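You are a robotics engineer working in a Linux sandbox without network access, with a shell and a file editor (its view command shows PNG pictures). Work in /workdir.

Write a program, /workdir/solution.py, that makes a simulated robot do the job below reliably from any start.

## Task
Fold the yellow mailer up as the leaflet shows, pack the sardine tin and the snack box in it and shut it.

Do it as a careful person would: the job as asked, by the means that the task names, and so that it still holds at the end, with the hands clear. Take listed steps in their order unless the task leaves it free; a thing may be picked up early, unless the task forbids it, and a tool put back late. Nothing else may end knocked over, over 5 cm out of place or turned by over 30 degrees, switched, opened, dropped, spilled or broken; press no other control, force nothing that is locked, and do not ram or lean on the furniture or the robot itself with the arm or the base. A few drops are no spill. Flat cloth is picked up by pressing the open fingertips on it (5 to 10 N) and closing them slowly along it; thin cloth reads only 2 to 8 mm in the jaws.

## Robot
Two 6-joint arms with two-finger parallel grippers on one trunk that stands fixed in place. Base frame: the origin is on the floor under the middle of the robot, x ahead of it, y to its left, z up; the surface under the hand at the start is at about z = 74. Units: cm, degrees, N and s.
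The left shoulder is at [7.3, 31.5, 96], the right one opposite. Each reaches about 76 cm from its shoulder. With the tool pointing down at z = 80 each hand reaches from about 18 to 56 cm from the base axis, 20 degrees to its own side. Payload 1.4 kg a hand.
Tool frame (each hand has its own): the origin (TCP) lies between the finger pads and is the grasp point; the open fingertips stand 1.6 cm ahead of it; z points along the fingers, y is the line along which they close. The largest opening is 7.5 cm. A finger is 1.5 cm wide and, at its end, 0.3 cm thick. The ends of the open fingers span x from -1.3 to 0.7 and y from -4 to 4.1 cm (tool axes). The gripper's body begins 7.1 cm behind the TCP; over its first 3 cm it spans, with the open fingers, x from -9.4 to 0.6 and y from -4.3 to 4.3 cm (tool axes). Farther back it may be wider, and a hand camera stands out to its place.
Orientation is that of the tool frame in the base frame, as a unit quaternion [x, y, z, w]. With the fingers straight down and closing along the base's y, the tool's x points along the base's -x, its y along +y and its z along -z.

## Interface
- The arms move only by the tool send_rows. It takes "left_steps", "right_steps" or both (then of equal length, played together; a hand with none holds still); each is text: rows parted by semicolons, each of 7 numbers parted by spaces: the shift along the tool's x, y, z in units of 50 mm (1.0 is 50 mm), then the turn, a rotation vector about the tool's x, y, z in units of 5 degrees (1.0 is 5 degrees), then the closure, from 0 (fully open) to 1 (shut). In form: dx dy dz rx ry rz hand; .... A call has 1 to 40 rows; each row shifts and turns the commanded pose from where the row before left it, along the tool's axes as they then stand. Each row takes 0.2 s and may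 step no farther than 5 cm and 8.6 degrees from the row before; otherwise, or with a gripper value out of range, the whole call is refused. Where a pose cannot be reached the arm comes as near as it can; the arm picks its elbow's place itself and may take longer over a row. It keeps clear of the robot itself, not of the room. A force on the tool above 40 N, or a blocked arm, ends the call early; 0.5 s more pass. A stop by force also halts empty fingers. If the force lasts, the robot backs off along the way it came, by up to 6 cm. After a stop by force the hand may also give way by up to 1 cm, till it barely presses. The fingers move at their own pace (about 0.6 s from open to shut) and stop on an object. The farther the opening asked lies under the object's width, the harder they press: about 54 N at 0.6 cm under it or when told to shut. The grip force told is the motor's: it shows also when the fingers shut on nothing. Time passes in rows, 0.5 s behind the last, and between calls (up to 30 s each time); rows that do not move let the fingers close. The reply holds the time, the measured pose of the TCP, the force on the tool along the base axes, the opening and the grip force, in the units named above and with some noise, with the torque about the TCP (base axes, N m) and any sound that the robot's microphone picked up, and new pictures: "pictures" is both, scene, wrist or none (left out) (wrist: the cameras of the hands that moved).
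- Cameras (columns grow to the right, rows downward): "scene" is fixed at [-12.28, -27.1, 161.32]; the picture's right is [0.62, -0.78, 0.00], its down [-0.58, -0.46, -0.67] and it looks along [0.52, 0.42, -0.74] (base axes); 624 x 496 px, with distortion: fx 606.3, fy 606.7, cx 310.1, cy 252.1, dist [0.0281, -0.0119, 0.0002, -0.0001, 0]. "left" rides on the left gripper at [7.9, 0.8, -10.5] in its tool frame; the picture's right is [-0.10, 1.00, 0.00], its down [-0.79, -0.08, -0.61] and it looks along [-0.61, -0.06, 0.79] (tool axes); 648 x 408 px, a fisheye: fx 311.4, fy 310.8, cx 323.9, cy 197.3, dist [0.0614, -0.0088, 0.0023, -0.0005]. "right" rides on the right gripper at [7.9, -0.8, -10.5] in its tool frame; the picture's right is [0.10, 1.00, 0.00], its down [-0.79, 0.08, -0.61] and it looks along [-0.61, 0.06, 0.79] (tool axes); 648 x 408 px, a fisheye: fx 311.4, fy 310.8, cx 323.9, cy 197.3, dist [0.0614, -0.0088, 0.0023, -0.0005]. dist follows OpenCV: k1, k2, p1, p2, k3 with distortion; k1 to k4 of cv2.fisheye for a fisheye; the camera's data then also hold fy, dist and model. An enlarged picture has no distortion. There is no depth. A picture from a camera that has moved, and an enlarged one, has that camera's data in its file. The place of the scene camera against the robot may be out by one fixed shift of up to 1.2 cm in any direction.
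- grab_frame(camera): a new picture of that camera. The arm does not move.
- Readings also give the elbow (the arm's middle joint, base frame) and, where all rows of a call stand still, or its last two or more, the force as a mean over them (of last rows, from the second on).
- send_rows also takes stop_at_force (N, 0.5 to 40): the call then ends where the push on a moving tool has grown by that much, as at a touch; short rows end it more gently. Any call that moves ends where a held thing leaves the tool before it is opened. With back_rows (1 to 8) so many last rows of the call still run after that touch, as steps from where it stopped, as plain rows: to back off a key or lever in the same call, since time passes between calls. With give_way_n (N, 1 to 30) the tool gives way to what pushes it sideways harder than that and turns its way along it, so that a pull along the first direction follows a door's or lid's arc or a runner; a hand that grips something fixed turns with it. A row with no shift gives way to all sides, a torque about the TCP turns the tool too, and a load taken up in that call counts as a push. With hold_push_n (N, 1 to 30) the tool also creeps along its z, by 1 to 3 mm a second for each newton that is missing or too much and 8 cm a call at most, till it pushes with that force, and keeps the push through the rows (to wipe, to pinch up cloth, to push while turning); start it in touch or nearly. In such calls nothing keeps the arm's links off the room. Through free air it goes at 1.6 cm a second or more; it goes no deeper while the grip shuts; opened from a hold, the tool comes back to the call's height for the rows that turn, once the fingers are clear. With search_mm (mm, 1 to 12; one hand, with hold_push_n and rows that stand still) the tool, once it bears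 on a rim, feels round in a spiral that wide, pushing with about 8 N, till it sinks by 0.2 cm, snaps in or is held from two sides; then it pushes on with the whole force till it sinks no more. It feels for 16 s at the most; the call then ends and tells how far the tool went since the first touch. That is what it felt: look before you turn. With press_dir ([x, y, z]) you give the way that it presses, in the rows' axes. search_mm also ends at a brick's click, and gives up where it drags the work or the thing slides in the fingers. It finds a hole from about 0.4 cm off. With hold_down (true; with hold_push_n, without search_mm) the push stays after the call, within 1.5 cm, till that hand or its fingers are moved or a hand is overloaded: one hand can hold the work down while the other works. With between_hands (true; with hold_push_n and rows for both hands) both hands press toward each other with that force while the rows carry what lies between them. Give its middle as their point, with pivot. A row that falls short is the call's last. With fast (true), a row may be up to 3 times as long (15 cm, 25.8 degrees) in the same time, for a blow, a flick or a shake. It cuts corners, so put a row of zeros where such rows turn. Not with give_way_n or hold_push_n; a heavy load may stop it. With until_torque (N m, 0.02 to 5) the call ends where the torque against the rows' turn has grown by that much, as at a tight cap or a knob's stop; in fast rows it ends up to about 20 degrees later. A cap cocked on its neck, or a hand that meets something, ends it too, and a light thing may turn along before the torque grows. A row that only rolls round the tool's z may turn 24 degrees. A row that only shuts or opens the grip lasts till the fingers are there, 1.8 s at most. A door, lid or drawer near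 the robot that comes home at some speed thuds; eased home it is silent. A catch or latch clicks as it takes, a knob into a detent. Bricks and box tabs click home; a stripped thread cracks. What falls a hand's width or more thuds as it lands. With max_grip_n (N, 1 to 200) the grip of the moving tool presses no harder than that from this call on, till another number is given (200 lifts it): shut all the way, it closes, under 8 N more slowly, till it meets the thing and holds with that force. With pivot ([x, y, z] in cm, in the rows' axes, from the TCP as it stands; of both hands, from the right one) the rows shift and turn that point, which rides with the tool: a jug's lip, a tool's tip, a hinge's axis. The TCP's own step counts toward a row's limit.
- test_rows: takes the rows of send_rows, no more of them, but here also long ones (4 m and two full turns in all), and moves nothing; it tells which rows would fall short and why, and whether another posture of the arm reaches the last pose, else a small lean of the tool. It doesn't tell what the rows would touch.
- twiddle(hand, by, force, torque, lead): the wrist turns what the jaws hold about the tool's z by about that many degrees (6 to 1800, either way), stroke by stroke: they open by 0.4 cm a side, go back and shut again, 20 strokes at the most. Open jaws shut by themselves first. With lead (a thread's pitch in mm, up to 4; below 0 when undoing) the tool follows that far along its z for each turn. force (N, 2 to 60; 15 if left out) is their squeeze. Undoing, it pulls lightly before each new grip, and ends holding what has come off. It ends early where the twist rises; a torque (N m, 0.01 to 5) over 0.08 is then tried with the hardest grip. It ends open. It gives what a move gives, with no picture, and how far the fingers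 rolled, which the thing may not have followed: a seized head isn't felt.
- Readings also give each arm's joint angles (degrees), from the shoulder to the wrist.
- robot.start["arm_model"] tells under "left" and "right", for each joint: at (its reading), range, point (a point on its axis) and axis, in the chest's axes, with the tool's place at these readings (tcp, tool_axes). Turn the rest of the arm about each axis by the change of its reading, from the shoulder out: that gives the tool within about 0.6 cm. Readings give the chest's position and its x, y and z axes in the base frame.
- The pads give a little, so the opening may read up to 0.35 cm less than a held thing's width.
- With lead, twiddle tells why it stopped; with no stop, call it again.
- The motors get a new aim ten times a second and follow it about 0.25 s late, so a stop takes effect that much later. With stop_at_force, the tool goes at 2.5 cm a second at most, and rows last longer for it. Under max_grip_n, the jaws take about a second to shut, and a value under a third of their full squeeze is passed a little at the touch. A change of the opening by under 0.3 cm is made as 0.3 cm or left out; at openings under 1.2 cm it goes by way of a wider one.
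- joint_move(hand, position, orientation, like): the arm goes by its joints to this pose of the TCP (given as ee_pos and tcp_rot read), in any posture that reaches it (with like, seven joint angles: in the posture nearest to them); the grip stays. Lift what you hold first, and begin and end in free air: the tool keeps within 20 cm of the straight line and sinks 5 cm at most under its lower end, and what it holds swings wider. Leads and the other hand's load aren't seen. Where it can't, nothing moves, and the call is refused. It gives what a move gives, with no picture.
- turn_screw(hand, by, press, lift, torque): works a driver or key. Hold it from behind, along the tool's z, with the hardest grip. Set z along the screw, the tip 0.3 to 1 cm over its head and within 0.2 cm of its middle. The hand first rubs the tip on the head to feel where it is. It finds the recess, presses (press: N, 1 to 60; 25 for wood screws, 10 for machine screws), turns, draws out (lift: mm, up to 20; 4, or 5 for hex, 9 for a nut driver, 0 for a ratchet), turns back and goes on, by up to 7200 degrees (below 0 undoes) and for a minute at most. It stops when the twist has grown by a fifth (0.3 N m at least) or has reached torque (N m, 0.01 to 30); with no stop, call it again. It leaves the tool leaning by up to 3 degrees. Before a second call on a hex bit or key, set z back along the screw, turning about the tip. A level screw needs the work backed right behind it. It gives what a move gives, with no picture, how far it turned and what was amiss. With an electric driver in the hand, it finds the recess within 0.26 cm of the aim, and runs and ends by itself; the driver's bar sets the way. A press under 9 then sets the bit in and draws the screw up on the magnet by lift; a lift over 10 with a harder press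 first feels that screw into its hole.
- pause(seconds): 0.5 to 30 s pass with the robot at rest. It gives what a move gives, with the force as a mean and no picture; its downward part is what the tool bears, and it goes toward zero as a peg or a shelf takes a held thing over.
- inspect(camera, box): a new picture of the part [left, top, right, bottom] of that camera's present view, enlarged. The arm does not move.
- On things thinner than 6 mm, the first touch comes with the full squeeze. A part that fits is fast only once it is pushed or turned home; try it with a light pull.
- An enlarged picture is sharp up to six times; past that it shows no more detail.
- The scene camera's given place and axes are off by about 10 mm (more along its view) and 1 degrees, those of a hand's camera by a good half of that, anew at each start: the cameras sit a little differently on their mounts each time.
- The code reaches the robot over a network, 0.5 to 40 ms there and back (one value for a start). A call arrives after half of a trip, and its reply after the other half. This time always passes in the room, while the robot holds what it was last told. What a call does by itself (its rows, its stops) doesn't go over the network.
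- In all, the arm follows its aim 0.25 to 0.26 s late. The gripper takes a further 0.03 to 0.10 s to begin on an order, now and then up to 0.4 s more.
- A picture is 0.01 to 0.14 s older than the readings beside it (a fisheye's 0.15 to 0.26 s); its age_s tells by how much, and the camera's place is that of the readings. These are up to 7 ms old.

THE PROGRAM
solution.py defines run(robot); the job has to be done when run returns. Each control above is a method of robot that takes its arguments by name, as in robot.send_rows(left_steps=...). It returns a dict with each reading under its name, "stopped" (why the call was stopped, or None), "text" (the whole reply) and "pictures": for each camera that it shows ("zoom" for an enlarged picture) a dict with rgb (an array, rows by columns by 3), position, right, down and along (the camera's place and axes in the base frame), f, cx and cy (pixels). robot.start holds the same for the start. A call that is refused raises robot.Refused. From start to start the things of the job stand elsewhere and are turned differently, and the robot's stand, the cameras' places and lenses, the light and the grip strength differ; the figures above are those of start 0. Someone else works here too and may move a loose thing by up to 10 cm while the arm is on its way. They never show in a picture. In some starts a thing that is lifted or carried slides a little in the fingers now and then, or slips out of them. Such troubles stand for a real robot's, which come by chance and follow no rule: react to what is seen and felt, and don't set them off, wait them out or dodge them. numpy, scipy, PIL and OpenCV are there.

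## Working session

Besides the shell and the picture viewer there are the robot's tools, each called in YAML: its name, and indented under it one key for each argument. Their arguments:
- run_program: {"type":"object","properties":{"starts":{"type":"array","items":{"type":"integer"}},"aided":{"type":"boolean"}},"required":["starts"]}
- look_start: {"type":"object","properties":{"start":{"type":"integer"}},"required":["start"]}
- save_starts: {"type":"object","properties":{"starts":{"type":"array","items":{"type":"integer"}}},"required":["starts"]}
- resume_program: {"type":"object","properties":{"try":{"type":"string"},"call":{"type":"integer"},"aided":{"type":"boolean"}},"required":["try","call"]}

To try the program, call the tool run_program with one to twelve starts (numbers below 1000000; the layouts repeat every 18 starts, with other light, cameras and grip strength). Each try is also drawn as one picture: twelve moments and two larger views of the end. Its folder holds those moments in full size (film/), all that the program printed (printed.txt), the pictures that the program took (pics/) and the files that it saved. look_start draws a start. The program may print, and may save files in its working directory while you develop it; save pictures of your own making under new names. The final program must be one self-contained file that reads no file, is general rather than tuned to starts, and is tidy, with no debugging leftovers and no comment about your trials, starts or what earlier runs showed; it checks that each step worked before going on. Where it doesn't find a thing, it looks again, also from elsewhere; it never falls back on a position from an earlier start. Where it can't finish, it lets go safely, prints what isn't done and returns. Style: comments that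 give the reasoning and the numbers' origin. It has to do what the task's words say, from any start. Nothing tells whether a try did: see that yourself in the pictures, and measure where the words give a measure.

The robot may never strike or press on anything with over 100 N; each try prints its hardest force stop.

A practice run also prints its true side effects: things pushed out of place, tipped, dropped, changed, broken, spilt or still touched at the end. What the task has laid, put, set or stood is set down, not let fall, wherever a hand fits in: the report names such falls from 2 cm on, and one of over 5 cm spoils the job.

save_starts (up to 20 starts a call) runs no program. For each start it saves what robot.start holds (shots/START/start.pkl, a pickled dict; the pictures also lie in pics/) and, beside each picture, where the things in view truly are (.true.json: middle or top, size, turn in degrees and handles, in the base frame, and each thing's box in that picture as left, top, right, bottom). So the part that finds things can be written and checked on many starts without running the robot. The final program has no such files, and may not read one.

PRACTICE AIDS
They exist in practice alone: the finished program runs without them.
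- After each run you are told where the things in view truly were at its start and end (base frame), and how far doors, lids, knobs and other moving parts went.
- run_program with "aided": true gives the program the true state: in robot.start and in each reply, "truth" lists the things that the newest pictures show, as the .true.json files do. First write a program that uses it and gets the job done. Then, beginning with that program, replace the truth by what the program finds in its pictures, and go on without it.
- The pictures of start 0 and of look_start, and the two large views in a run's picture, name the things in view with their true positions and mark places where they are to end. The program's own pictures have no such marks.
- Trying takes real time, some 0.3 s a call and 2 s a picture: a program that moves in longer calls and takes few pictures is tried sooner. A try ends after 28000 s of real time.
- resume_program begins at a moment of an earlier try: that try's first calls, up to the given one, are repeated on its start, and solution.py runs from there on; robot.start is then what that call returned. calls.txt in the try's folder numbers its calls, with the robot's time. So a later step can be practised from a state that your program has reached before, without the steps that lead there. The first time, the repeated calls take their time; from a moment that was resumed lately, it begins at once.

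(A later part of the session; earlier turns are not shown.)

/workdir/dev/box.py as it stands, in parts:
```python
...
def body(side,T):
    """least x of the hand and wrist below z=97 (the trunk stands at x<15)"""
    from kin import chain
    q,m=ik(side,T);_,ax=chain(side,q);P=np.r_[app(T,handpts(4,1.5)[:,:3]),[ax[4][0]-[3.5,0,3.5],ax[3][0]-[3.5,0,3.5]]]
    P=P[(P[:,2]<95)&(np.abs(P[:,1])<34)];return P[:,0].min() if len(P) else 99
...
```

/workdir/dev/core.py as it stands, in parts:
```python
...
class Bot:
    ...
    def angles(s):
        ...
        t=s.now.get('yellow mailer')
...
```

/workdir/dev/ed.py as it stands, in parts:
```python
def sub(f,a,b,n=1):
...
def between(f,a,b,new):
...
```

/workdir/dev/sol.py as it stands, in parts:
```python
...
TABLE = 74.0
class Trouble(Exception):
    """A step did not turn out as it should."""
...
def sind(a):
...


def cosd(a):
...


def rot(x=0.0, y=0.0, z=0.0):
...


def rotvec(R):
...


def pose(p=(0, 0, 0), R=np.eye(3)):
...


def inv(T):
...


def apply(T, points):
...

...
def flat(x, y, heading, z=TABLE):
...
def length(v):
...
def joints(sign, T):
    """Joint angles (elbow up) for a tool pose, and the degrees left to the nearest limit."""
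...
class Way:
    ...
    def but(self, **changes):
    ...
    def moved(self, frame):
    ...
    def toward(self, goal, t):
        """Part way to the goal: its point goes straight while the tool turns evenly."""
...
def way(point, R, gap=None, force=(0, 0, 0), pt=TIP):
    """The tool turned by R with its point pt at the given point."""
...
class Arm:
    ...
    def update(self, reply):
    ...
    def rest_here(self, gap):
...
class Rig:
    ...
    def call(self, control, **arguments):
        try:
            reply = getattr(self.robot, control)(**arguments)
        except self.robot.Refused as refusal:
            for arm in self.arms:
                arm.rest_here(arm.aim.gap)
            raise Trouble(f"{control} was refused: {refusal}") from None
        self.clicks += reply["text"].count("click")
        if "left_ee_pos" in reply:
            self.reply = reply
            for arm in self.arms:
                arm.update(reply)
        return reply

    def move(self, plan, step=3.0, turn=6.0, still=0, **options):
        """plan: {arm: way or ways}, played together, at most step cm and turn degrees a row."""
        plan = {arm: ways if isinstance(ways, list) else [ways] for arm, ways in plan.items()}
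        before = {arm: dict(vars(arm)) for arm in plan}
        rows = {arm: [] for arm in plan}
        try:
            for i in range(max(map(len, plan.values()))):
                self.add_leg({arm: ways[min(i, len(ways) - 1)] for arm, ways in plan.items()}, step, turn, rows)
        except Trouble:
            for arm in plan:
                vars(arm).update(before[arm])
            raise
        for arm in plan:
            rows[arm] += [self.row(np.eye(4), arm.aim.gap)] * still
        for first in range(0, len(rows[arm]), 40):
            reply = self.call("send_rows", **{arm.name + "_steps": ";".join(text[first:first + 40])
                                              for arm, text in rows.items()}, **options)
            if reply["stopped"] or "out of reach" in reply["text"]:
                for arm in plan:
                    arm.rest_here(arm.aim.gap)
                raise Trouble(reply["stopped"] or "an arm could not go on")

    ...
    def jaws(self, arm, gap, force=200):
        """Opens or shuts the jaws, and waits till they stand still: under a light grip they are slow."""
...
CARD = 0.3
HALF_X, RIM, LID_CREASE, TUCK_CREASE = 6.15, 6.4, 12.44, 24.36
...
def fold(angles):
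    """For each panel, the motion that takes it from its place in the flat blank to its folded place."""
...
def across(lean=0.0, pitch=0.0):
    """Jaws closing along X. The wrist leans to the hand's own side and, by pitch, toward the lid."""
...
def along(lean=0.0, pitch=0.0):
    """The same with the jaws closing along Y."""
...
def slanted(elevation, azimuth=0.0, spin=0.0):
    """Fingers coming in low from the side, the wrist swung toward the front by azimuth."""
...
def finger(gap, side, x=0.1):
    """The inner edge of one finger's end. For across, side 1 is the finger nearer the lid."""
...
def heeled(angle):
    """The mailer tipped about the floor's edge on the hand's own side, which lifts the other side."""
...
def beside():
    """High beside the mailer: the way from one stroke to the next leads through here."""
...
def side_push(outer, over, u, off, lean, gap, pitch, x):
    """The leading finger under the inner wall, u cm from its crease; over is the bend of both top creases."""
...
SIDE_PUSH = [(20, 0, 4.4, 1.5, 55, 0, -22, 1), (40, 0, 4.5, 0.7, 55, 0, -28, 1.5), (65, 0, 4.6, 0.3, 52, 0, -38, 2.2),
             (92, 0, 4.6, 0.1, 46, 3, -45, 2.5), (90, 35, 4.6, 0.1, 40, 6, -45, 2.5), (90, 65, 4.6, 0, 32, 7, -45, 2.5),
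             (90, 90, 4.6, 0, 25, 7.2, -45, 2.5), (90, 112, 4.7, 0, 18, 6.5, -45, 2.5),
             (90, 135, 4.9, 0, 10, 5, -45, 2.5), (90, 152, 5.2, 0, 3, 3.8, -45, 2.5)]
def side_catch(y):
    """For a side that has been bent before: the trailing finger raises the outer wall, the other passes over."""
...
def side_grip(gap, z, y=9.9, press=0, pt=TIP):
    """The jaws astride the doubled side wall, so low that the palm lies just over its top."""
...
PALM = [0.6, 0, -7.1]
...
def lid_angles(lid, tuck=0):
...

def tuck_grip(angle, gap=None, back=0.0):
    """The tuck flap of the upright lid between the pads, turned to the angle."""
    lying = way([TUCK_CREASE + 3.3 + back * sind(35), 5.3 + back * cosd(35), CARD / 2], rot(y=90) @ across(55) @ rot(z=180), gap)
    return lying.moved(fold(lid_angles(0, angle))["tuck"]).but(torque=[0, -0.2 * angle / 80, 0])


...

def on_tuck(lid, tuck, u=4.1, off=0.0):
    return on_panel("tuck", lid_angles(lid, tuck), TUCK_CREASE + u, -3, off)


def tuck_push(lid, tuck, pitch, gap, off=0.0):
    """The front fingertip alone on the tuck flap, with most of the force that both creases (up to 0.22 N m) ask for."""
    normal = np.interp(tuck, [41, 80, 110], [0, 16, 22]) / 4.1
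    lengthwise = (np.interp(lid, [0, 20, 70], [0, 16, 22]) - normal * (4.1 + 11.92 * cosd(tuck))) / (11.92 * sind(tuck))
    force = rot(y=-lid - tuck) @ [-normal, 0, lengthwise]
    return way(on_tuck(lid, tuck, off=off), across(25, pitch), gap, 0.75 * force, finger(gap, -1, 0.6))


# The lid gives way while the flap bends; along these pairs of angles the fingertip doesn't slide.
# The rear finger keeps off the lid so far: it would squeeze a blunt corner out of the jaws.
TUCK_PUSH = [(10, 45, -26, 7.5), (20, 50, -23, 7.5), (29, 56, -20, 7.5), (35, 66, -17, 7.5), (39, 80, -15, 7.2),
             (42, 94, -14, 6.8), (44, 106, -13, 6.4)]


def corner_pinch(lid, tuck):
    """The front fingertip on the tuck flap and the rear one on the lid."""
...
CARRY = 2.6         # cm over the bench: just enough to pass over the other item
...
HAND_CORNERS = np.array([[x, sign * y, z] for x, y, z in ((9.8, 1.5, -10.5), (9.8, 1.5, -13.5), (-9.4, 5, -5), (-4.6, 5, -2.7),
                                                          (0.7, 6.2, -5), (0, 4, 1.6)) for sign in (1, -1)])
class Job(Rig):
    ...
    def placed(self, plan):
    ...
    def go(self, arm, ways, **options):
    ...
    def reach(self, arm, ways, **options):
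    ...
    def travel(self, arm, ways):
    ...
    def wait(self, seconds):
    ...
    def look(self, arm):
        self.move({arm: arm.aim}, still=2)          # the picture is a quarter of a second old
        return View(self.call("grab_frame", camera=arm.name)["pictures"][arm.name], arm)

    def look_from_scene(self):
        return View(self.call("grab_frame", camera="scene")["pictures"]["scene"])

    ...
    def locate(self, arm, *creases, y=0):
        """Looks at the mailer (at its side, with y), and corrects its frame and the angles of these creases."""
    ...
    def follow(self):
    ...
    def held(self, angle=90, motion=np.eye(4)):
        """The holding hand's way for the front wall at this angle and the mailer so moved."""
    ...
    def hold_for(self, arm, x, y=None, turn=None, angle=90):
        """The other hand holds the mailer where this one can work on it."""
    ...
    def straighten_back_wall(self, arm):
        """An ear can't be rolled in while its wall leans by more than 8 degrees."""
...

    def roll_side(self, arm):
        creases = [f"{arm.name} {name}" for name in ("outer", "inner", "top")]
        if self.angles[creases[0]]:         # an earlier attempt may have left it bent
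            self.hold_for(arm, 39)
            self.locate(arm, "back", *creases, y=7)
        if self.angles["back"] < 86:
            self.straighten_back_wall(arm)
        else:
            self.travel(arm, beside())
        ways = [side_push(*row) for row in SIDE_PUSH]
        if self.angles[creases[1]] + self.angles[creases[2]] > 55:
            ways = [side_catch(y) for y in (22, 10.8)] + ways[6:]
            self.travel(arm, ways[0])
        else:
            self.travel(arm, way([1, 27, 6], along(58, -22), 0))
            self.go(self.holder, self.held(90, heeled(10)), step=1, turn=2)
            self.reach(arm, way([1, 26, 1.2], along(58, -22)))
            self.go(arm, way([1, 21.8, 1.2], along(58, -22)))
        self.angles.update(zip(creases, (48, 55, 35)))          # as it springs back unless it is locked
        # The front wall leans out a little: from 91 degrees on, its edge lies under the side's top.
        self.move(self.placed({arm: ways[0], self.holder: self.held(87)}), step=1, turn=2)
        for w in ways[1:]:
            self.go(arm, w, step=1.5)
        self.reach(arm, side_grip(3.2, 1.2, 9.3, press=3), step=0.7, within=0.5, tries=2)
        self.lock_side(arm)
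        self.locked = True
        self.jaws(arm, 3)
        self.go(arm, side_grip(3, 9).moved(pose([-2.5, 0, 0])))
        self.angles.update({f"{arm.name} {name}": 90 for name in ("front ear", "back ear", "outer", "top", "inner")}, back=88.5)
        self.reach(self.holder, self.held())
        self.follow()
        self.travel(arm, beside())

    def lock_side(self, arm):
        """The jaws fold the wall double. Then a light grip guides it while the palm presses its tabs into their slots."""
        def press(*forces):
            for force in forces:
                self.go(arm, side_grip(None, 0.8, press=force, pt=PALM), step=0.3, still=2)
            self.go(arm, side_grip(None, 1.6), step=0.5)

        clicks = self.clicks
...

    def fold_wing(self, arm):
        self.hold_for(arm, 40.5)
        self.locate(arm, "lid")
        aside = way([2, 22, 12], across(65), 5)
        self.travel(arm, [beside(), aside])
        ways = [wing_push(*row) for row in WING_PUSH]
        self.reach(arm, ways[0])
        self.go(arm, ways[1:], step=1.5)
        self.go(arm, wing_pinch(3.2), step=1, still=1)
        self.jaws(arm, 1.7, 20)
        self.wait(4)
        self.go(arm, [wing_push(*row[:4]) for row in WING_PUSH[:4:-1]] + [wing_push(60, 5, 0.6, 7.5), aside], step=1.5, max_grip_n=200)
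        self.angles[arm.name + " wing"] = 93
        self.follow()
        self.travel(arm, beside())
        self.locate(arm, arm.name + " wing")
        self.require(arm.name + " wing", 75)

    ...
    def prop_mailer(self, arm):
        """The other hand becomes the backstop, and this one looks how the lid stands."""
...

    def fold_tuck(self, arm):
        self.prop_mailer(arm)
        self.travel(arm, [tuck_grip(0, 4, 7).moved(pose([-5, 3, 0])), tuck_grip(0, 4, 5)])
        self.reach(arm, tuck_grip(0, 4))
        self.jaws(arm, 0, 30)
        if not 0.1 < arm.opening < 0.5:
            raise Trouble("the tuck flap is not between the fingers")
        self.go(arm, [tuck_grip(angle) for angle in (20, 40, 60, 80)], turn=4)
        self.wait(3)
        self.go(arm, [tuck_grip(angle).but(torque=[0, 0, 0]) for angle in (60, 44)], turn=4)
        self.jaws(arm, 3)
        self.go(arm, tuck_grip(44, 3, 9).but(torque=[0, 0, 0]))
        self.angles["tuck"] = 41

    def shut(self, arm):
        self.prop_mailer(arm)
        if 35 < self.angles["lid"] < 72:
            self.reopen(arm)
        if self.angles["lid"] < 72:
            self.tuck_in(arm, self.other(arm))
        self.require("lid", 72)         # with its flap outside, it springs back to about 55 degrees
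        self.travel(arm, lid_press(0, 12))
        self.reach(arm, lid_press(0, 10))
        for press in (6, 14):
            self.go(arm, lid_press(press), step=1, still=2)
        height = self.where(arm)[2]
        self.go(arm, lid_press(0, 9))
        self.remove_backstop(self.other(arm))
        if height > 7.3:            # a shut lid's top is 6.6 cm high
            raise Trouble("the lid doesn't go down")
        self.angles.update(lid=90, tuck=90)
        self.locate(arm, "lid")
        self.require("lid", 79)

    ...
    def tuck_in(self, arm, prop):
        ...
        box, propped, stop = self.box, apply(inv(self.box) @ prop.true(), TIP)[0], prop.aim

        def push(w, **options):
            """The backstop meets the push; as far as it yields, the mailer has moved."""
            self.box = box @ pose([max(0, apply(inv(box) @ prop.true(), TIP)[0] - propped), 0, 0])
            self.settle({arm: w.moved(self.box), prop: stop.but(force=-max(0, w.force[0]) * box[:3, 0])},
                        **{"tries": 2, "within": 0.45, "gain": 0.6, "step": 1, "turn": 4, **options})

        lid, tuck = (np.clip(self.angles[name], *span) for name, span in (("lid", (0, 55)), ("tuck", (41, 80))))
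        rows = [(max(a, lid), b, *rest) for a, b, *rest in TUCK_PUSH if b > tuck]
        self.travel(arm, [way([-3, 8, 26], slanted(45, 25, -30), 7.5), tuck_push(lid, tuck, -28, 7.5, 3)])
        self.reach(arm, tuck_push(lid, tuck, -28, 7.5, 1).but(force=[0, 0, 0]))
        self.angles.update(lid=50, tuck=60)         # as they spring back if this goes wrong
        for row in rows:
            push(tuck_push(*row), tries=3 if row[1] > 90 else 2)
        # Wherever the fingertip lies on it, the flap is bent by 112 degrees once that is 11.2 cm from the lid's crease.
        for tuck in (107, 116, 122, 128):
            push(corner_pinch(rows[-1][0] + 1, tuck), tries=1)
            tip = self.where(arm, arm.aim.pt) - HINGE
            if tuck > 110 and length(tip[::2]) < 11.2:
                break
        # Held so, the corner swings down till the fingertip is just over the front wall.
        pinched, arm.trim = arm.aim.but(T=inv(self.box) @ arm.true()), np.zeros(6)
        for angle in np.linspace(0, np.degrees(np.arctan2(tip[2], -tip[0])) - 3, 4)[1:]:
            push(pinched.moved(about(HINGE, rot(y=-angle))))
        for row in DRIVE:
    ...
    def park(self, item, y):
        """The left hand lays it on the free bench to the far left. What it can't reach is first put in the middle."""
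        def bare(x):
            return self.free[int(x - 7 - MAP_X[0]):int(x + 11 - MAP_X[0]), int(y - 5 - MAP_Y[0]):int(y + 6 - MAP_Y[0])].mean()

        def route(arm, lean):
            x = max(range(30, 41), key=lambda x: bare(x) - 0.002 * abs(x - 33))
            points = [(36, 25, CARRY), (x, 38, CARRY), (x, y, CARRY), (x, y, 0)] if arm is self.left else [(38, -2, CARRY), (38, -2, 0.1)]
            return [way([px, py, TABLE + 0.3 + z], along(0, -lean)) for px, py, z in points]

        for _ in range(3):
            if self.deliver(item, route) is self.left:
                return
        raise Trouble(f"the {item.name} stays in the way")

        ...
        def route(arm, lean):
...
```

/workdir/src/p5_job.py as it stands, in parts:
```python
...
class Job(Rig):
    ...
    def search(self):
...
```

```bash
cd /workdir && cat dev/ed.py && cat > /tmp/e.py <<'E'
from ed import *
# 1. any call that falls short resets the command
sub(B,'''            for arm in self.arms:
                arm.update(reply)
        return reply
''','''            for arm in self.arms:
                arm.update(reply)
                # After a stop, or a row that fell short, the robot takes the pose that it has for the commanded one.
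                if arm.name + "_steps" in arguments and (reply["stopped"] or "out of reach" in reply["text"]):
                    arm.rest_here(arm.aim.gap)
        return reply
''')
sub(B,'''            if reply["stopped"] or "out of reach" in reply["text"]:
                for arm in plan:
                    arm.rest_here(arm.aim.gap)
                raise''','''            if reply["stopped"] or "out of reach" in reply["text"]:
                raise''')
sub(J,'''        self.move({arm: arm.aim}, still=2)          # the picture is a quarter of a second old
''','''        self.move({arm: arm.aim}, still=2)          # the picture is a quarter of a second old
        lag = inv(arm.command) @ arm.read
        if length(lag[:3, 3]) > 0.8 or length(rotvec(lag)) > 2:         # too much for free air: a row was left out
            arm.rest_here(arm.aim.gap)
''')
# 3. lock
between(J,'    def roll_side(self, arm):','    def fold_wing','''    def roll_side(self, arm):
        creases = [f"{arm.name} {name}" for name in ("outer", "inner", "top")]
        if self.angles[creases[0]]:         # an earlier attempt may have left it bent
            self.hold_for(arm, 39)
            self.locate(arm, "back", *creases, y=7)
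        if self.angles["back"] < 86:
            self.straighten_back_wall(arm)
        else:
            self.travel(arm, beside())
        if self.angles[creases[0]] > 75:            # it stands doubled, with its tabs on the floor
            self.travel(arm, side_grip(3.2, 9).moved(pose([-2.5, 0, 0])))
        else:
            self.draw_side_over(arm, self.angles[creases[1]] + self.angles[creases[2]] > 55)
        self.angles.update(zip(creases, (48, 55, 35)))          # as it springs back unless it is locked
        self.reach(arm, side_grip(3.2, 1.2, 9.3, press=3), step=0.7, within=0.5, tries=2)
        self.lock_side(arm)
        self.locked, self.clicks = True, 0
        self.jaws(arm, 3)
        self.go(arm, side_grip(3, 9).moved(pose([-2.5, 0, 0])))
        self.angles.update({f"{arm.name} {name}": 90 for name in ("front ear", "back ear", "outer", "top", "inner")}, back=88.5)
        self.reach(self.holder, self.held())
        self.follow()
        self.travel(arm, beside())

    def draw_side_over(self, arm, bent):
        """A flat side is first lifted off the bench by heeling the mailer, so that the fingers get under it."""
        ways = [side_push(*row) for row in SIDE_PUSH]
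        if bent:
            ways = [side_catch(y) for y in (22, 10.8)] + ways[6:]
            self.travel(arm, ways[0])
        else:
            self.travel(arm, way([1, 27, 6], along(58, -22), 0))
            self.go(self.holder, self.held(90, heeled(10)), step=1, turn=2)
            self.reach(arm, way([1, 26, 1.2], along(58, -22)))
            self.go(arm, way([1, 21.8, 1.2], along(58, -22)))
        self.angles.update({arm.name + " outer": 48, arm.name + " inner": 55, arm.name + " top": 35})
        # The front wall leans out a little: from 91 degrees on, its edge lies under the side's top.
        self.move(self.placed({arm: ways[0], self.holder: self.held(87)}), step=1, turn=2)
        for w in ways[1:]:
            self.follow()
            self.go(arm, w, step=1.5)

    def lock_side(self, arm):
        """The jaws fold the wall double and guide its tabs to their slots; the palm presses them in."""
        def press(gap, *forces):
            for force in forces:
                self.go(arm, side_grip(gap, 0.8, press=force, pt=PALM), step=0.3, still=2)

        for front, hardest in ((87, 20), (84, 23), (89, 25), (86, 25)):
            self.follow()
            self.go(self.holder, self.held(front))
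            self.go(arm, side_grip(0, 1.2), still=2, max_grip_n=200)
            if not 0.65 < arm.opening < 1.05:
                raise Trouble(f"the {arm.name} wall doesn't fold double")
            self.jaws(arm, 0, 10)
            press(0, 10, 17)
            press(1.4, 14, hardest)         # the pads' friction would take up half of the push
            self.go(arm, side_grip(1.4, 1.6), step=0.5)
            if self.clicks:
                return
        raise Trouble(f"the {arm.name} tabs don't click")

''')
# 2. park route
between(J,'        def route(arm, lean):\n            x = max(range(30, 41)','        for _ in range(3):\n            if self.deliver','''        def route(arm, lean):
            """Passing the shoulder, a leaning hand turns so that its camera keeps off the robot's body."""
            x = max(range(30, 41), key=lambda x: bare(x) - 0.002 * abs(x - 33))
            points = [(36, 25, CARRY, lean), (x, 38, CARRY, lean), (x, y, CARRY, 0), (x, y, 0, 0)]
            return [way([px, py, TABLE + 0.3 + z], rot(z=turn) @ along(0, -lean))
                    for px, py, z, turn in (points if arm is self.left else [(38, -2, CARRY, 0), (38, -2, 0.1, 0)])]

''')
E
PYTHONPATH=dev python3 /tmp/e.py && cat > /tmp/t.py <<'E'
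from sol import *
np.set_printoptions(suppress=True,precision=1,linewidth=220)
for lean in (0,15,30,42):
  for x in (30,33,40):
    for y in (47,58):
      o=''
      for tt in (0,lean,-lean, 50,-50):
        ws=[way([px,py,TABLE+.3+z],rot(z=t)@along(0,-lean),5) for px,py,z,t in [(36,25,2.6,tt),(x,38,2.6,tt),(x,y,2.6,0),(x,y,0,0)]]
        P=[a.toward(b,t) for a,b in zip(ws,ws[1:]) for t in np.linspace(0,1,9)]
        C=np.concatenate([apply(w.T,HAND_CORNERS) for w in P]);m=min(joints(1,w.T)[1] for w in P)
        o+=f' | t{tt} m{m:.0f} x{(C[:,0]+9*(abs(C[:,1])>42)).min():.1f}'
      print(lean,x,y,o)
E
dev/py /tmp/t.py
```

```text
def sub(f,a,b,n=1):
    s=open(f).read();assert s.count(a)>=1,(f,a[:60]);open(f,'w').write(s.replace(a,b,n))
def between(f,a,b,new):
    s=open(f).read();i=s.index(a);j=s.index(b,i) if b else len(s);open(f,'w').write(s[:i]+new+s[j:])
J='/workdir/src/p5_job.py';V='/workdir/src/p3_vision.py';B='/workdir/src/p1_base.py';W='/workdir/src/p4_ways.py'
0 30 47  | t0 m48 x20.3 | t0 m48 x20.3 | t0 m48 x20.3 | t50 m47 x20.3 | t-50 m42 x24.1
0 30 58  | t0 m45 x20.3 | t0 m45 x20.3 | t0 m45 x20.3 | t50 m45 x20.9 | t-50 m42 x24.1
0 33 47  | t0 m50 x23.3 | t0 m50 x23.3 | t0 m50 x23.3 | t50 m50 x23.3 | t-50 m50 x26.4
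0 33 58  | t0 m41 x23.3 | t0 m41 x23.3 | t0 m41 x23.3 | t50 m41 x23.9 | t-50 m41 x26.4
0 40 47  | t0 m42 x26.3 | t0 m42 x26.3 | t0 m42 x26.3 | t50 m42 x28.6 | t-50 m42 x28.6
0 40 58  | t0 m31 x26.3 | t0 m31 x26.3 | t0 m31 x26.3 | t50 m31 x28.6 | t-50 m31 x28.6
15 30 47  | t0 m32 x16.7 | t15 m32 x16.7 | t-15 m33 x16.7 | t50 m33 x16.9 | t-50 m35 x23.1
15 30 58  | t0 m32 x16.7 | t15 m32 x16.7 | t-15 m33 x16.8 | t50 m33 x17.9 | t-50 m35 x23.1
15 33 47  | t0 m39 x19.7 | t15 m39 x19.7 | t-15 m39 x19.7 | t50 m40 x19.9 | t-50 m42 x24.8
15 33 58  | t0 m39 x19.7 | t15 m39 x19.7 | t-15 m39 x19.8 | t50 m40 x20.9 | t-50 m42 x24.8
15 40 47  | t0 m44 x22.7 | t15 m45 x22.8 | t-15 m44 x22.8 | t50 m47 x26.3 | t-50 m46 x26.3
15 40 58  | t0 m44 x22.7 | t15 m45 x22.8 | t-15 m44 x22.8 | t50 m47 x26.3 | t-50 m46 x26.3
30 30 47  | t0 m17 x14.0 | t30 m16 x14.1 | t-30 m23 x16.9 | t50 m18 x14.4 | t-50 m28 x22.3
30 30 58  | t0 m17 x14.0 | t30 m16 x14.4 | t-30 m23 x16.9 | t50 m19 x15.6 | t-50 m30 x22.3
30 33 47  | t0 m23 x17.0 | t30 m23 x17.1 | t-30 m27 x19.2 | t50 m25 x17.4 | t-50 m33 x23.5
30 33 58  | t0 m23 x17.0 | t30 m23 x17.4 | t-30 m27 x19.2 | t50 m26 x18.6 | t-50 m33 x23.5
30 40 47  | t0 m28 x20.0 | t30 m33 x21.4 | t-30 m29 x21.4 | t50 m39 x24.4 | t-50 m34 x24.6
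30 40 58  | t0 m28 x20.0 | t30 m33 x21.4 | t-30 m29 x21.4 | t50 m39 x24.6 | t-50 m34 x24.6
42 30 47  | t0 m5 x12.7 | t42 m6 x12.9 | t-42 m20 x19.1 | t50 m6 x13.1 | t-50 m20 x21.6
42 30 58  | t0 m5 x12.7 | t42 m7 x13.8 | t-42 m20 x19.1 | t50 m8 x14.4 | t-50 m24 x21.6
42 33 47  | t0 m10 x15.7 | t42 m12 x15.9 | t-42 m22 x20.6 | t50 m13 x16.1 | t-50 m24 x23.0
42 33 58  | t0 m10 x15.7 | t42 m13 x16.8 | t-42 m22 x20.6 | t50 m15 x17.4 | t-50 m25 x23.0
42 40 47  | t0 m15 x18.7 | t42 m28 x22.1 | t-42 m22 x22.1 | t50 m28 x23.1 | t-50 m25 x23.7
42 40 58  | t0 m15 x18.7 | t42 m28 x22.1 | t-42 m22 x22.1 | t50 m30 x23.7 | t-50 m25 x23.7
```

```bash
cd /workdir && sed -i 's/points = \[(36, 25, CARRY, lean), (x, 38, CARRY, lean)/points = [(36, 25, CARRY, -1.2 * lean), (x, 38, CARRY, -1.2 * lean)/' src/p5_job.py && dev/lg 78 21 41 129 | grep -v 'pick:\|hunt\|look_out' | cut -c1-150; dev/lg 78 30 41 129 | grep  'deliver\|release' | cut -c1-150;
```

```text
SURVEY [4, 4] rms 1.91 err [-0.21 -0.37] -0.9 cpu 2
ROOM {'far': 68, 'left': 38, 'right': -43}
SAVED 1 41
#55 jaws t64 L(35.6,20.7,0.8) o5.58 |  dM(0.0,-0.0,0)
#56 deliver:1488 t70 L(10.7,43.0,2.6) o5.58 |  dM(0.0,-0.0,0) sar[31.9, 39.2, 76.5],0 left hand out of reach, approached as far as the arm can: row 22
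#57 deliver:1497 t70 L(10.7,43.0,2.6) o5.58 |  dM(0.0,-0.0,0) left hand out of reach, approached as far as the arm can: row 1 (row 1: the arm would me
#58 jaws t71 L(10.9,43.0,2.7) o6.27 |  dM(0.0,-0.0,0) sar[31.6, 39.5, 75.0],4
#59 release:1479 t72 L(10.8,43.0,2.8) o6.27 |  dM(0.0,-0.0,0) left hand out of reach, approached as far as the arm can: row 1 (row 1: the arm would me
TROUBLE lay the sardine tin aside | an arm could not go on ['park:1515', 'deliver:1501']
#60 withdraw:1595 t73 L(10.8,43.0,2.8) o6.27 |  dM(0.0,-0.0,0) left hand out of reach, approached as far as the arm can: row 1 (row 1: the arm would m
#61 withdraw:1595 t74 L(10.8,43.0,2.8) o6.27 |  dM(0.0,-0.0,0) left hand out of reach, approached as far as the arm can: row 1 (row 1: the arm would m
#62 withdraw:1595 t74 L(10.8,43.0,2.8) o6.27 |  dM(0.0,-0.0,0) left hand out of reach, approached as far as the arm can: row 1 (row 1: the arm would m
#63 withdraw:1595 t75 L(10.9,42.9,2.8) o6.27 |  dM(0.0,-0.0,0)
#74 jaws t86 L(10.3,43.3,0.5) o5.54 |  dM(0.0,-0.0,0)
#75 deliver:1488 t90 L(12.8,50.3,2.7)e(0.3,0.2,-0.2) o5.54 |  dM(0.0,-0.0,0) sar[32.8, 46.6, 77.2],2
#76 deliver:1489 t91 L(12.8,50.3,2.7)e(0.3,0.2,-0.2) o5.54 |  dM(0.0,-0.0,0)
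#77 deliver:1489 t91 L(12.6,50.1,2.7) o5.54 |  dM(0.0,-0.0,0)
#78 deliver:1489 t92 L(12.5,50.1,2.7) o5.54 |  dM(0.0,-0.0,0)
#79 deliver:1490 t93 L(12.4,50.0,1.6) o5.54 |  dM(0.0,-0.0,0) sar[32.5, 46.3, 76.1],2
#80 deliver:1490 t94 L(12.5,50.0,1.3) o5.54 |  dM(0.0,-0.0,0)
#81 deliver:1490 t94 L(12.4,50.0,1.3) o5.54 |  dM(0.0,-0.0,0)
#82 deliver:1491 t96 L(12.5,50.1,0.6) o5.54 |  dM(0.0,-0.0,0) sar[32.6, 46.3, 75.1],2
#83 jaws t97 L(12.4,50.2,0.5) o6.34 |  dM(0.0,-0.0,0)
#84 release:1479 t98 L(12.6,50.2,8.5) o6.32 |  dM(0.0,-0.0,0)
SAVED 2 84
#96 jaws t109 R(14.3,-25.5,0.7) o5.02 |  dM(0.0,-0.0,0)
#97 deliver:1488 t113 R(9.7,1.0,2.5)e(-0.1,0.2,-0.4) o5.02 |  dM(0.0,-0.0,0) sna[37.3, -1.4, 77.0],2
#98 deliver:1489 t113 R(9.7,1.0,2.6)e(-0.1,0.2,-0.3) o5.02 |  dM(0.0,-0.0,0)
#99 deliver:1489 t114 R(9.6,0.8,2.6)e(-0.2,-0.0,-0.3) o5.02 |  dM(0.0,-0.0,0)
#100 deliver:1489 t115 R(9.7,0.8,2.8) o5.02 |  dM(0.0,-0.0,0)
#101 deliver:1490 t115 R(9.7,0.9,1.8) o5.02 |  dM(0.0,-0.0,0)
#102 deliver:1490 t116 R(9.8,0.7,1.5)F(-6,-3,-0) o5.02 |  dM(0.0,-0.0,0) sna[37.3, -1.6, 76.0],1
#103 deliver:1491 t118 R(9.7,0.7,0.8)e(-0.2,-0.1,0.4)F(0,0,6) o5.02 |  dM(0.0,-0.0,0)
#104 jaws t118 R(9.7,0.7,0.6) o5.92 |  dM(0.0,-0.0,0)
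#105 release:1479 t119 R(9.9,0.9,8.6) o5.92 |  dM(0.0,-0.0,0)
#120 jaws t136 L(9.8,0.6,0.8) o5.02 |  dM(-0.0,-0.1,0)
#121 deliver:1488 t142 L(14.4,60.5,2.5)e(-0.0,-0.5,-0.4) o5.02 |  dM(-0.0,-0.1,0) sar[33.3, 62.3, 75.0],-1 sna[32.1, 56.7, 76.7],0
#122 deliver:1489 t142 L(14.4,60.5,2.5)e(-0.0,-0.4,-0.4) o5.02 |  dM(-0.0,-0.1,0)
#123 deliver:1489 t143 L(14.5,60.7,2.5)e(0.1,-0.2,-0.4) o5.02 |  dM(-0.0,-0.1,0)
#124 deliver:1489 t144 L(14.4,60.8,2.7) o5.02 |  dM(-0.0,-0.1,0)
#125 deliver:1490 t145 L(14.6,61.0,1.9)e(0.2,0.1,0.5) o5.02 |  dM(-0.0,-0.1,0)
#126 deliver:1490 t145 L(14.4,61.0,1.3) o5.02 |  dM(-0.0,-0.1,0) sna[32.0, 57.2, 75.5],0
#127 deliver:1491 t147 L(14.2,60.8,0.8)e(-0.3,-0.1,0.5)F(-4,-1,6) o5.02 |  dM(-0.0,-0.1,0)
#128 jaws t148 L(14.0,60.5,0.8)e(-0.4,-0.5,0.5)F(-3,-2,5) o5.88 |  dM(-0.0,-0.1,0)
#129 release:1479 t149 L(14.6,61.0,8.3) o5.92 |  dM(-0.0,-0.1,0)
SAVED 3 129
#53 deliver:1488 t66 L(17.1,44.4,2.7) o5.57 |  dM(0.0,0.0,-0) sar[31.5, 46.7, 77.1],178
#54 deliver:1489 t66 L(17.1,44.4,2.7) o5.57 |  dM(0.0,0.0,-0)
#55 deliver:1489 t67 L(17.1,44.5,2.7) o5.57 |  dM(0.0,0.0,-0)
#56 deliver:1489 t68 L(17.3,44.6,2.8) o5.57 |  dM(0.0,0.0,-0)
#57 deliver:1490 t68 L(17.2,44.6,1.5) o5.57 |  dM(0.0,0.0,-0) sar[31.5, 46.9, 75.9],178
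#58 deliver:1490 t69 L(17.1,44.6,1.4) o5.57 |  dM(0.0,0.0,-0)
#59 deliver:1491 t70 L(17.0,44.6,0.6)e(-0.3,-0.0,0.3)F(-1,-0,6) o5.57 |  dM(0.0,0.0,-0)
#61 release:1479 t73 L(17.4,44.7,8.5) o6.26 |  dM(0.0,0.0,-0)
#76 deliver:1488 t91 R(4.3,-3.2,2.5)e(0.0,0.1,-0.4) o5.02 |  dM(0.0,0.0,-0) sna[38.8, -2.6, 77.0],179
#77 deliver:1489 t92 R(4.3,-3.2,2.6)e(0.0,0.1,-0.3) o5.02 |  dM(0.0,0.0,-0)
#78 deliver:1489 t93 R(4.3,-3.3,2.8) o5.02 |  dM(0.0,0.0,-0)
#79 deliver:1490 t94 R(4.3,-3.3,1.7) o5.02 |  dM(0.0,0.0,-0)
#80 deliver:1490 t94 R(4.4,-3.2,1.6) o5.02 |  dM(0.0,0.0,-0)
#81 deliver:1491 t96 R(3.9,-3.4,0.7)e(-0.3,-0.1,0.3)F(1,2,5) o5.02 |  dM(0.0,0.0,-0) sna[38.6, -2.8, 75.3],179
#83 release:1479 t98 R(4.4,-3.2,8.5)F(6,3,-0) o5.92 |  dM(0.0,0.0,-0)
#97 deliver:1488 t120 L(21.7,54.6,2.7) o5.02 |  dM(0.0,0.0,-0) sar[31.4, 60.9, 75.0],-180 sna[31.7, 58.0, 77.3],179
#98 deliver:1489 t120 L(21.7,54.6,2.7) o5.02 |  dM(0.0,0.0,-0)
#99 deliver:1489 t121 L(21.8,54.6,2.7) o5.02 |  dM(0.0,0.0,-0)
#100 deliver:1489 t122 L(21.6,54.5,2.6)e(-0.2,-0.1,-0.3) o5.02 |  dM(0.0,0.0,-0)
#101 deliver:1490 t122 L(21.5,54.5,2.4)e(-0.3,-0.1,1.0)F(1,-0,7) o5.02 |  dM(0.0,0.0,-0)
#102 deliver:1490 t123 L(21.5,54.6,2.3)e(-0.3,-0.0,0.9)F(0,1,10) o5.05 |  dM(0.0,0.0,-0)
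#103 deliver:1490 t124 L(21.6,54.4,1.9)e(-0.2,-0.2,0.5)F(-5,-2,13) o5.05 |  dM(0.0,0.0,-0)
#104 deliver:1491 t125 L(21.3,54.5,1.7)e(-0.5,-0.1,1.4)F(-6,-3,23) o5.02 |  dM(0.0,0.0,-0)
#106 release:1479 t128 L(22.9,55.0,7.0)e(1.1,0.4,-1.3) o5.92 |  dM(0.0,0.0,-0)
```

```bash
cd /workdir && sed -i 's/^CARRY = 2.6 .*/CARRY = 4.2         # cm over the bench: an item hangs up to 1 cm lower, and has to pass over the other one/' src/p5_job.py && cat > dev/tk.py <<'E'
import sys,re,numpy as np
for d in sys.argv[1:]:
    print('==',d);o=[]
    for l in open(f'/workdir/runs/{d}/log.txt'):
        if re.match(r'#\d+ (push|tuck_in|reopen|bend)',l):
            m=re.search(r' L\((.*?),(.*?),(.*?)\)(e\(.*?\))?',l);s=l.split('|')[1]
            if not m: continue
            g=lambda k:float((re.search(r' %s(-?\d+)'%k,s) or [0,0])[1])
            dm=re.search(r'dM\((.*?),',s);x=float(m[1])-(float(dm[1]) if dm else 0);z=float(m[3]);L,T=g('L'),g('T')
            a=np.radians(L-.5);b=np.radians(L+T-.5);v=np.array([x-6.2+11.92*np.sin(a),z-6.44-11.92*np.cos(a)])
            u=v@[-np.sin(b),np.cos(b)];off=v@[np.cos(b),np.sin(b)]
            o.append(f"{L:.0f},{T:.0f},u{u:.1f}/{off:.1f}")
        elif 'TROUBLE' in l: o.append('\n')
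    print('  '.join(o))
E
python3 dev/tk.py 078_start26 078_start27 078_start28 078_start31 077_start19
```

```text
== 078_start26

  0,40,u5.3/1.9  2,41,u4.5/0.3  2,40,u4.7/0.5  2,40,u4.7/0.6  6,48,u4.5/0.3  7,50,u4.5/0.2  17,55,u4.5/0.2  27,60,u4.6/0.0  36,65,u4.2/0.1  40,76,u4.3/0.1  40,78,u4.4/0.1  41,98,u4.2/0.2  42,115,u4.2/0.6  41,112,u4.7/0.3  42,121,u4.6/0.4  49,121,u4.6/0.4  56,122,u4.6/0.4  59,127,u5.3/0.2  59,127,u5.2/0.3  74,102,u2.7/0.6  74,102,u2.8/0.6  83,96,u1.3/0.8  83,96,u1.3/0.9  84,95,u1.3/1.3  88,91,u0.7/1.6  88,91,u-8.1/1.5
== 078_start27
0,42,u5.1/2.5  0,42,u4.6/-0.0  0,42,u4.7/0.4  0,42,u4.7/0.5  7,44,u4.7/0.1  7,46,u4.8/-0.0  17,54,u4.9/0.1  27,61,u4.8/0.1  35,66,u4.5/0.1  39,78,u4.6/0.1  43,93,u4.4/0.3  42,110,u4.4/0.4  44,106,u4.4/0.3  46,114,u4.2/0.4  46,119,u4.2/0.5  51,118,u4.1/0.5  58,118,u4.2/0.4  66,118,u4.2/0.4  68,103,u3.7/0.2  74,102,u2.9/0.2  82,96,u1.6/0.5  83,96,u1.5/0.5  84,95,u1.2/1.3  85,95,u1.0/1.5  85,95,u-7.9/1.9
== 078_start28

  0,41,u4.8/1.6  0,41,u4.6/-0.0  0,41,u4.6/-0.0  15,52,u4.8/-0.0  17,52,u4.7/-0.0  27,58,u4.6/0.1  35,64,u4.5/0.0  39,75,u4.4/0.1  43,90,u4.5/0.2  43,107,u4.4/0.4  44,106,u4.4/0.3  46,115,u4.1/0.5  53,115,u4.1/0.6  60,115,u4.2/0.4  68,115,u4.0/0.4  67,103,u3.6/0.1  68,103,u3.5/0.2  84,95,u1.3/0.6  84,95,u1.3/0.6  85,94,u1.1/1.3  86,94,u0.9/1.5  86,94,u-7.9/1.7
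== 078_start31
0,39,u5.6/0.6  3,41,u4.8/0.2  3,41,u4.7/0.2  4,41,u4.6/0.4  18,53,u4.7/0.2  28,57,u4.4/0.2  36,64,u4.4/0.2  41,74,u4.4/0.2  42,74,u4.4/0.3  42,92,u4.4/0.3  42,109,u4.3/0.3  39,113,u4.8/0.5  42,118,u4.4/0.5  47,118,u4.6/0.4  55,119,u4.6/0.5  62,119,u4.7/0.4  70,103,u3.3/0.3  72,102,u3.1/0.3  82,97,u1.5/0.7  83,96,u1.3/1.2  86,93,u1.0/1.4  86,93,u-7.9/2.0
== 077_start19
2,41,u5.7/1.1  4,44,u5.1/0.0  0,41,u6.0/-1.2  0,41,u5.7/-1.7  0,41,u5.8/-4.7  0,41,u5.9/-4.7  0,41,u6.5/-7.5  0,41,u6.7/-7.3  5,43,u6.7/-7.0  6,44,u7.0/-6.8  10,52,u7.0/-6.1  11,53,u7.4/-5.9  12,70,u8.4/-3.7  12,83,u9.2/-2.2  0,66,u9.1/-12.8  0,66,u9.1/-12.9  0,65,u8.7/-11.5  -2,63,u7.5/-11.7  -2,63,u7.3/-11.8  -2,63,u7.3/-11.8  0,63,u8.1/-11.8  0,63,u6.3/-11.7  0,63,u5.0/-13.4  0,63,u5.9/-13.3  0,63,u6.1/-14.5  0,63,u5.5/-15.8  0,63,u7.6/-17.1  0,63,u7.0/-16.7  0,63,u6.5/-16.7  0,63,u6.4/-16.5  0,63,u7.1/-16.7  0,63,u7.3/-17.4  0,63,u10.9/-9.9  
  0,63,u4.4/1.3  0,66,u4.5/0.5  0,66,u4.8/0.9  0,66,u4.8/0.5  0,87,u9.0/-2.7  4,89,u9.0/-1.7  3,106,u8.8/0.1  3,111,u8.7/0.8  0,117,u15.6/-2.0  -4,104,u14.6/-5.3  -6,91,u12.5/-7.6  -8,85,u10.1/-8.5  -7,86,u10.1/-8.4  -7,87,u10.1/-8.4  -5,79,u9.9/-10.1  -4,75,u8.2/-11.0  -3,70,u6.3/-11.1  0,70,u5.0/-12.0  0,70,u5.7/-12.0  0,70,u5.8/-12.9  0,70,u5.8/-14.3  0,70,u8.4/-15.6  0,70,u7.9/-15.2  0,70,u7.1/-15.2  0,70,u7.0/-15.1  0,70,u7.9/-15.5  0,70,u8.0/-15.8  -3,53,u7.9/-11.7  
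  0,56,u4.3/1.5  0,62,u4.3/0.7  0,62,u4.8/1.1  0,62,u4.7/0.7  2,80,u8.2/-3.3  4,89,u8.7/-1.9  0,108,u8.9/0.0  2,112,u8.5/0.8  -2,120,u15.4/-1.4  -3,105,u14.9/-4.9  -5,93,u12.9/-7.2  -7,87,u10.1/-8.0  -7,88,u10.1/-8.0  -7,89,u10.2/-8.1  -5,78,u9.6/-10.3  -6,77,u8.4/-11.0  -4,71,u6.5/-11.0  0,70,u5.1/-11.9  0,70,u5.9/-12.0  0,70,u5.8/-12.9  0,70,u5.7/-14.2  0,70,u8.3/-15.5  0,70,u7.9/-15.3  0,70,u7.1/-15.2  0,70,u7.6/-15.4  0,70,u7.8/-15.8  -3,52,u7.7/-11.8  
  0,56,u4.5/1.4  0,62,u4.5/0.7  0,62,u5.0/1.2  0,62,u4.7/0.8  2,85,u8.5/-2.7  5,89,u8.7/-1.7  3,106,u8.6/0.1  3,113,u8.4/1.0  -2,115,u15.6/-2.6  -3,107,u14.9/-4.2  -5,96,u13.2/-6.4  -8,92,u10.8/-7.2  -8,95,u11.2/-7.0  -7,96,u11.3/-6.8  -4,86,u11.0/-8.6  -5,82,u9.5/-10.0  -4,77,u8.0/-10.4  0,74,u6.0/-11.4  0,74,u6.8/-11.7  0,74,u7.1/-12.6  0,74,u7.0/-13.8  0,74,u9.6/-15.1  0,74,u9.0/-14.6  0,74,u8.6/-14.8  0,74,u8.5/-14.7  0,74,u8.9/-14.9  0,74,u9.1/-15.2  -3,55,u8.5/-11.5  
  0,57,u4.2/2.0  0,60,u4.2/0.8  0,60,u4.5/1.1  2,75,u9.0/-3.7  2,75,u9.0/-3.7  0,88,u9.8/-2.6  2,95,u9.7/-1.3  0,123,u9.4/2.0  2,131,u9.8/3.6  -2,124,u14.0/0.1  -3,119,u14.1/-0.9  -5,114,u13.8/-1.9  -7,112,u12.6/-2.9  -6,115,u12.6/-2.5  -4,108,u12.8/-3.7  -4,106,u12.3/-5.2  0,75,u6.7/-11.7  0,75,u7.5/-11.6  0,75,u7.7/-12.5  0,75,u7.5/-13.7  0,75,u7.8/-13.9  0,75,u10.1/-15.0  0,75,u9.3/-14.6  0,75,u8.4/-14.5  0,74,u8.4/-14.7  0,74,u8.7/-15.0  0,74,u8.8/-15.0  -3,53,u8.0/-11.6  
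```

```bash
cd /workdir && cat > /tmp/e.py <<'E'
from ed import *
between(W,'def tuck_grip(','HINGE =','''def tuck_grip(lid, tuck, gap=None, back=0.0):
    """The tuck flap between the pads."""
    lying = way([TUCK_CREASE + 3.3 + back * sind(35), 5.3 + back * cosd(35), CARD / 2], rot(y=90) @ across(55) @ rot(z=180), gap)
    return lying.moved(fold(lid_angles(lid, tuck))["tuck"])


''')
sub(W,'def on_tuck(lid, tuck, u=4.1, off=0.0):','def on_tuck(lid, tuck, u=3.8, off=0.0):')
between(W,'def tuck_push(','# The lid gives way while','''def tuck_push(lid, tuck, pitch, gap, off=0.0):
    """The front fingertip alone on the tuck flap."""
    return way(on_tuck(lid, tuck, off=off), across(25, pitch), gap, pt=finger(gap, -1, 0.6))


def tuck_force(lid, tuck):
    """Most of the force that both creases (up to 0.22 N m each) ask of that fingertip."""
    normal = np.interp(tuck, [41, 80, 110], [0, 16, 22]) / 3.8
    lengthwise = (np.interp(lid, [0, 20, 70], [0, 16, 22]) - normal * (3.8 + 11.92 * cosd(tuck))) / (11.92 * sind(tuck))
    return 0.75 * rot(y=-lid - tuck) @ [-normal, 0, lengthwise]


''')
between(J,'    def fold_tuck(self, arm):','    def shut(self','''    def take_tuck(self, arm):
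        bends = self.angles["lid"], self.angles["tuck"]
        self.travel(arm, [tuck_grip(*bends, 4, 7).moved(pose([-3, 3, 0])), tuck_grip(*bends, 4, 5)])
        self.reach(arm, tuck_grip(*bends, 4))
        self.jaws(arm, 0, 30)
        if not 0.1 < arm.opening < 0.5:
            raise Trouble("the tuck flap is not between the fingers")

    def leave_tuck(self, arm, lid, tuck):
        self.go(arm, tuck_grip(lid, tuck), step=1.5, turn=4)
        self.jaws(arm, 3)
        self.go(arm, tuck_grip(lid, tuck, 3, 9))
        self.angles.update(lid=lid, tuck=tuck)

    def fold_tuck(self, arm):
        """It is only bent to stay at about 40 degrees: what holds the lid shut is this flap's spring."""
        self.prop_mailer(arm)
        self.take_tuck(arm)
        self.go(arm, [tuck_grip(0, angle).but(torque=[0, -angle / 400, 0]) for angle in (20, 40, 60, 80)], turn=4)
        self.wait(3)
        self.go(arm, tuck_grip(0, 60), turn=4)
        self.leave_tuck(arm, 0, 42)

    def ease_lid(self, arm):
        """A flap that has been bent far is too soft to draw a stiff lid along. The push keeps the mailer from sliding."""
        self.take_tuck(arm)
        path = np.linspace([self.angles["lid"], self.angles["tuck"]], [45, 40], 5)[1:]
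        self.go(arm, [tuck_grip(lid, tuck).but(force=rot(y=-lid) @ [-2, 0, -4]) for lid, tuck in path], step=1, turn=3)
        self.wait(2)
        self.leave_tuck(arm, 15, 47)
        self.locate(arm, "lid", "tuck")

''')
sub(J,'''        if self.angles["lid"] < 72:
            self.tuck_in''','''        if self.angles["lid"] < 10 and self.angles["tuck"] > 52:
            self.ease_lid(arm)
        if self.angles["lid"] < 72:
            self.tuck_in''')
between(J,'        lid, tuck = (np.clip(self.angles[name]','        # Wherever the fingertip lies','''        lid, tuck = (np.clip(self.angles[name], *span) for name, span in (("lid", (0, 40)), ("tuck", (41, 80))))
        self.travel(arm, [way([-3, 8, 26], slanted(45, 25, -30), 7.5), tuck_push(lid, tuck, -28, 7.5, 3)])
        self.reach(arm, tuck_push(lid, tuck, -28, 7.5, 1))
        self.angles.update(lid=50, tuck=60)         # as they spring back if this goes wrong
        for a, b, *hand in TUCK_PUSH:           # creases that are bent already have less far to go, and are softer
            w = tuck_push(np.interp(a, [0, 44], [lid, 44]), np.interp(b, [41, 106], [tuck, 106]), *hand)
            push(w.but(force=tuck_force(a, b) * (0.6 if lid > 10 else 1)), tries=3 if b > 90 else 2)
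''')
sub(J,'corner_pinch(rows[-1][0] + 1, tuck)','corner_pinch(45, tuck)')
E
PYTHONPATH=dev python3 /tmp/e.py && cat > /tmp/t.py <<'E'
from sol import *
box=flat(40.5,-1.5,-6)
for L,T in ((0,0),(0,60),(0,70),(0,80),(20,60),(30,50),(45,40),(45,45),(15,47)):
    print(L,T,[round(joints(1,w.moved(box).T)[1]) for w in (tuck_grip(L,T,4,7).moved(pose([-3,3,0])),tuck_grip(L,T,4,5),tuck_grip(L,T),tuck_grip(L,T,3,9))], [round(apply(w.moved(box).T,HAND_CORNERS)[:,0].min()) for w in (tuck_grip(L,T,4,7).moved(pose([-3,3,0])),tuck_grip(L,T))])
E
dev/py /tmp/t.py; dev/lg 77 19 676 686 | cut -c1-140
```

```text
0 0 [12, 21, 17, 8] [40, 42]
0 60 [27, 27, 22, 29] [25, 30]
0 70 [26, 27, 24, 29] [23, 29]
0 80 [17, 17, 18, 18] [22, 28]
20 60 [10, 9, 10, 10] [18, 24]
30 50 [3, 3, 5, 4] [16, 22]
45 40 [-28, -20, -14, -24] [14, 20]
45 45 [-44, -31, -21, -38] [14, 20]
15 47 [25, 27, 22, 28] [21, 27]
#676 push:1371 t956 L(-6.9,-3.1,6.3) o7.49 R(8.6,-1.2,2.6) o0.0 | BW90 FW90 rW95 T63 dM(1.3,-0.1,-1)
#677 tuck_in:1394 t958 L(-6.6,-2.8,14.6)e(0.4,0.2,-0.7) o7.49 | BW90 FW90 rW95 T63 dM(1.3,-0.1,-1)
#678 locate:993 t960 L(-5.6,8.1,19.8)e(0.3,0.1,-0.4) o7.49 | BW90 FW90 rW95 T63 dM(1.3,-0.1,-1)
  MEASURE err(0.21,0.22,0.7) prior(-1.3,0.1,1) lid 86>3.6/-1.4 tuck 90>64.0/62.6 162 0.75 
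TROUBLE shut the lid | the lid crease is bent by only 4 degrees ['shut:1339', 'require:1003']
#682 withdraw:1595 t966 R(6.8,-12.9,10.9)e(-0.3,-0.3,-0.3) o0.0 | BW90 FW90 rW95 T63 dM(-0.2,-0.2,-1)
#684 locate:993 t970 L(-5.8,7.9,19.8)e(0.1,-0.1,-0.4) o7.49 | BW90 FW90 rW95 T63 dM(-0.2,-0.2,-1)
  MEASURE err(0.11,0.01,-0.4) prior(0.2,0.2,1) lid 4>2.8/-1.3 tuck 64>64.0/62.6 131 0.68 
```

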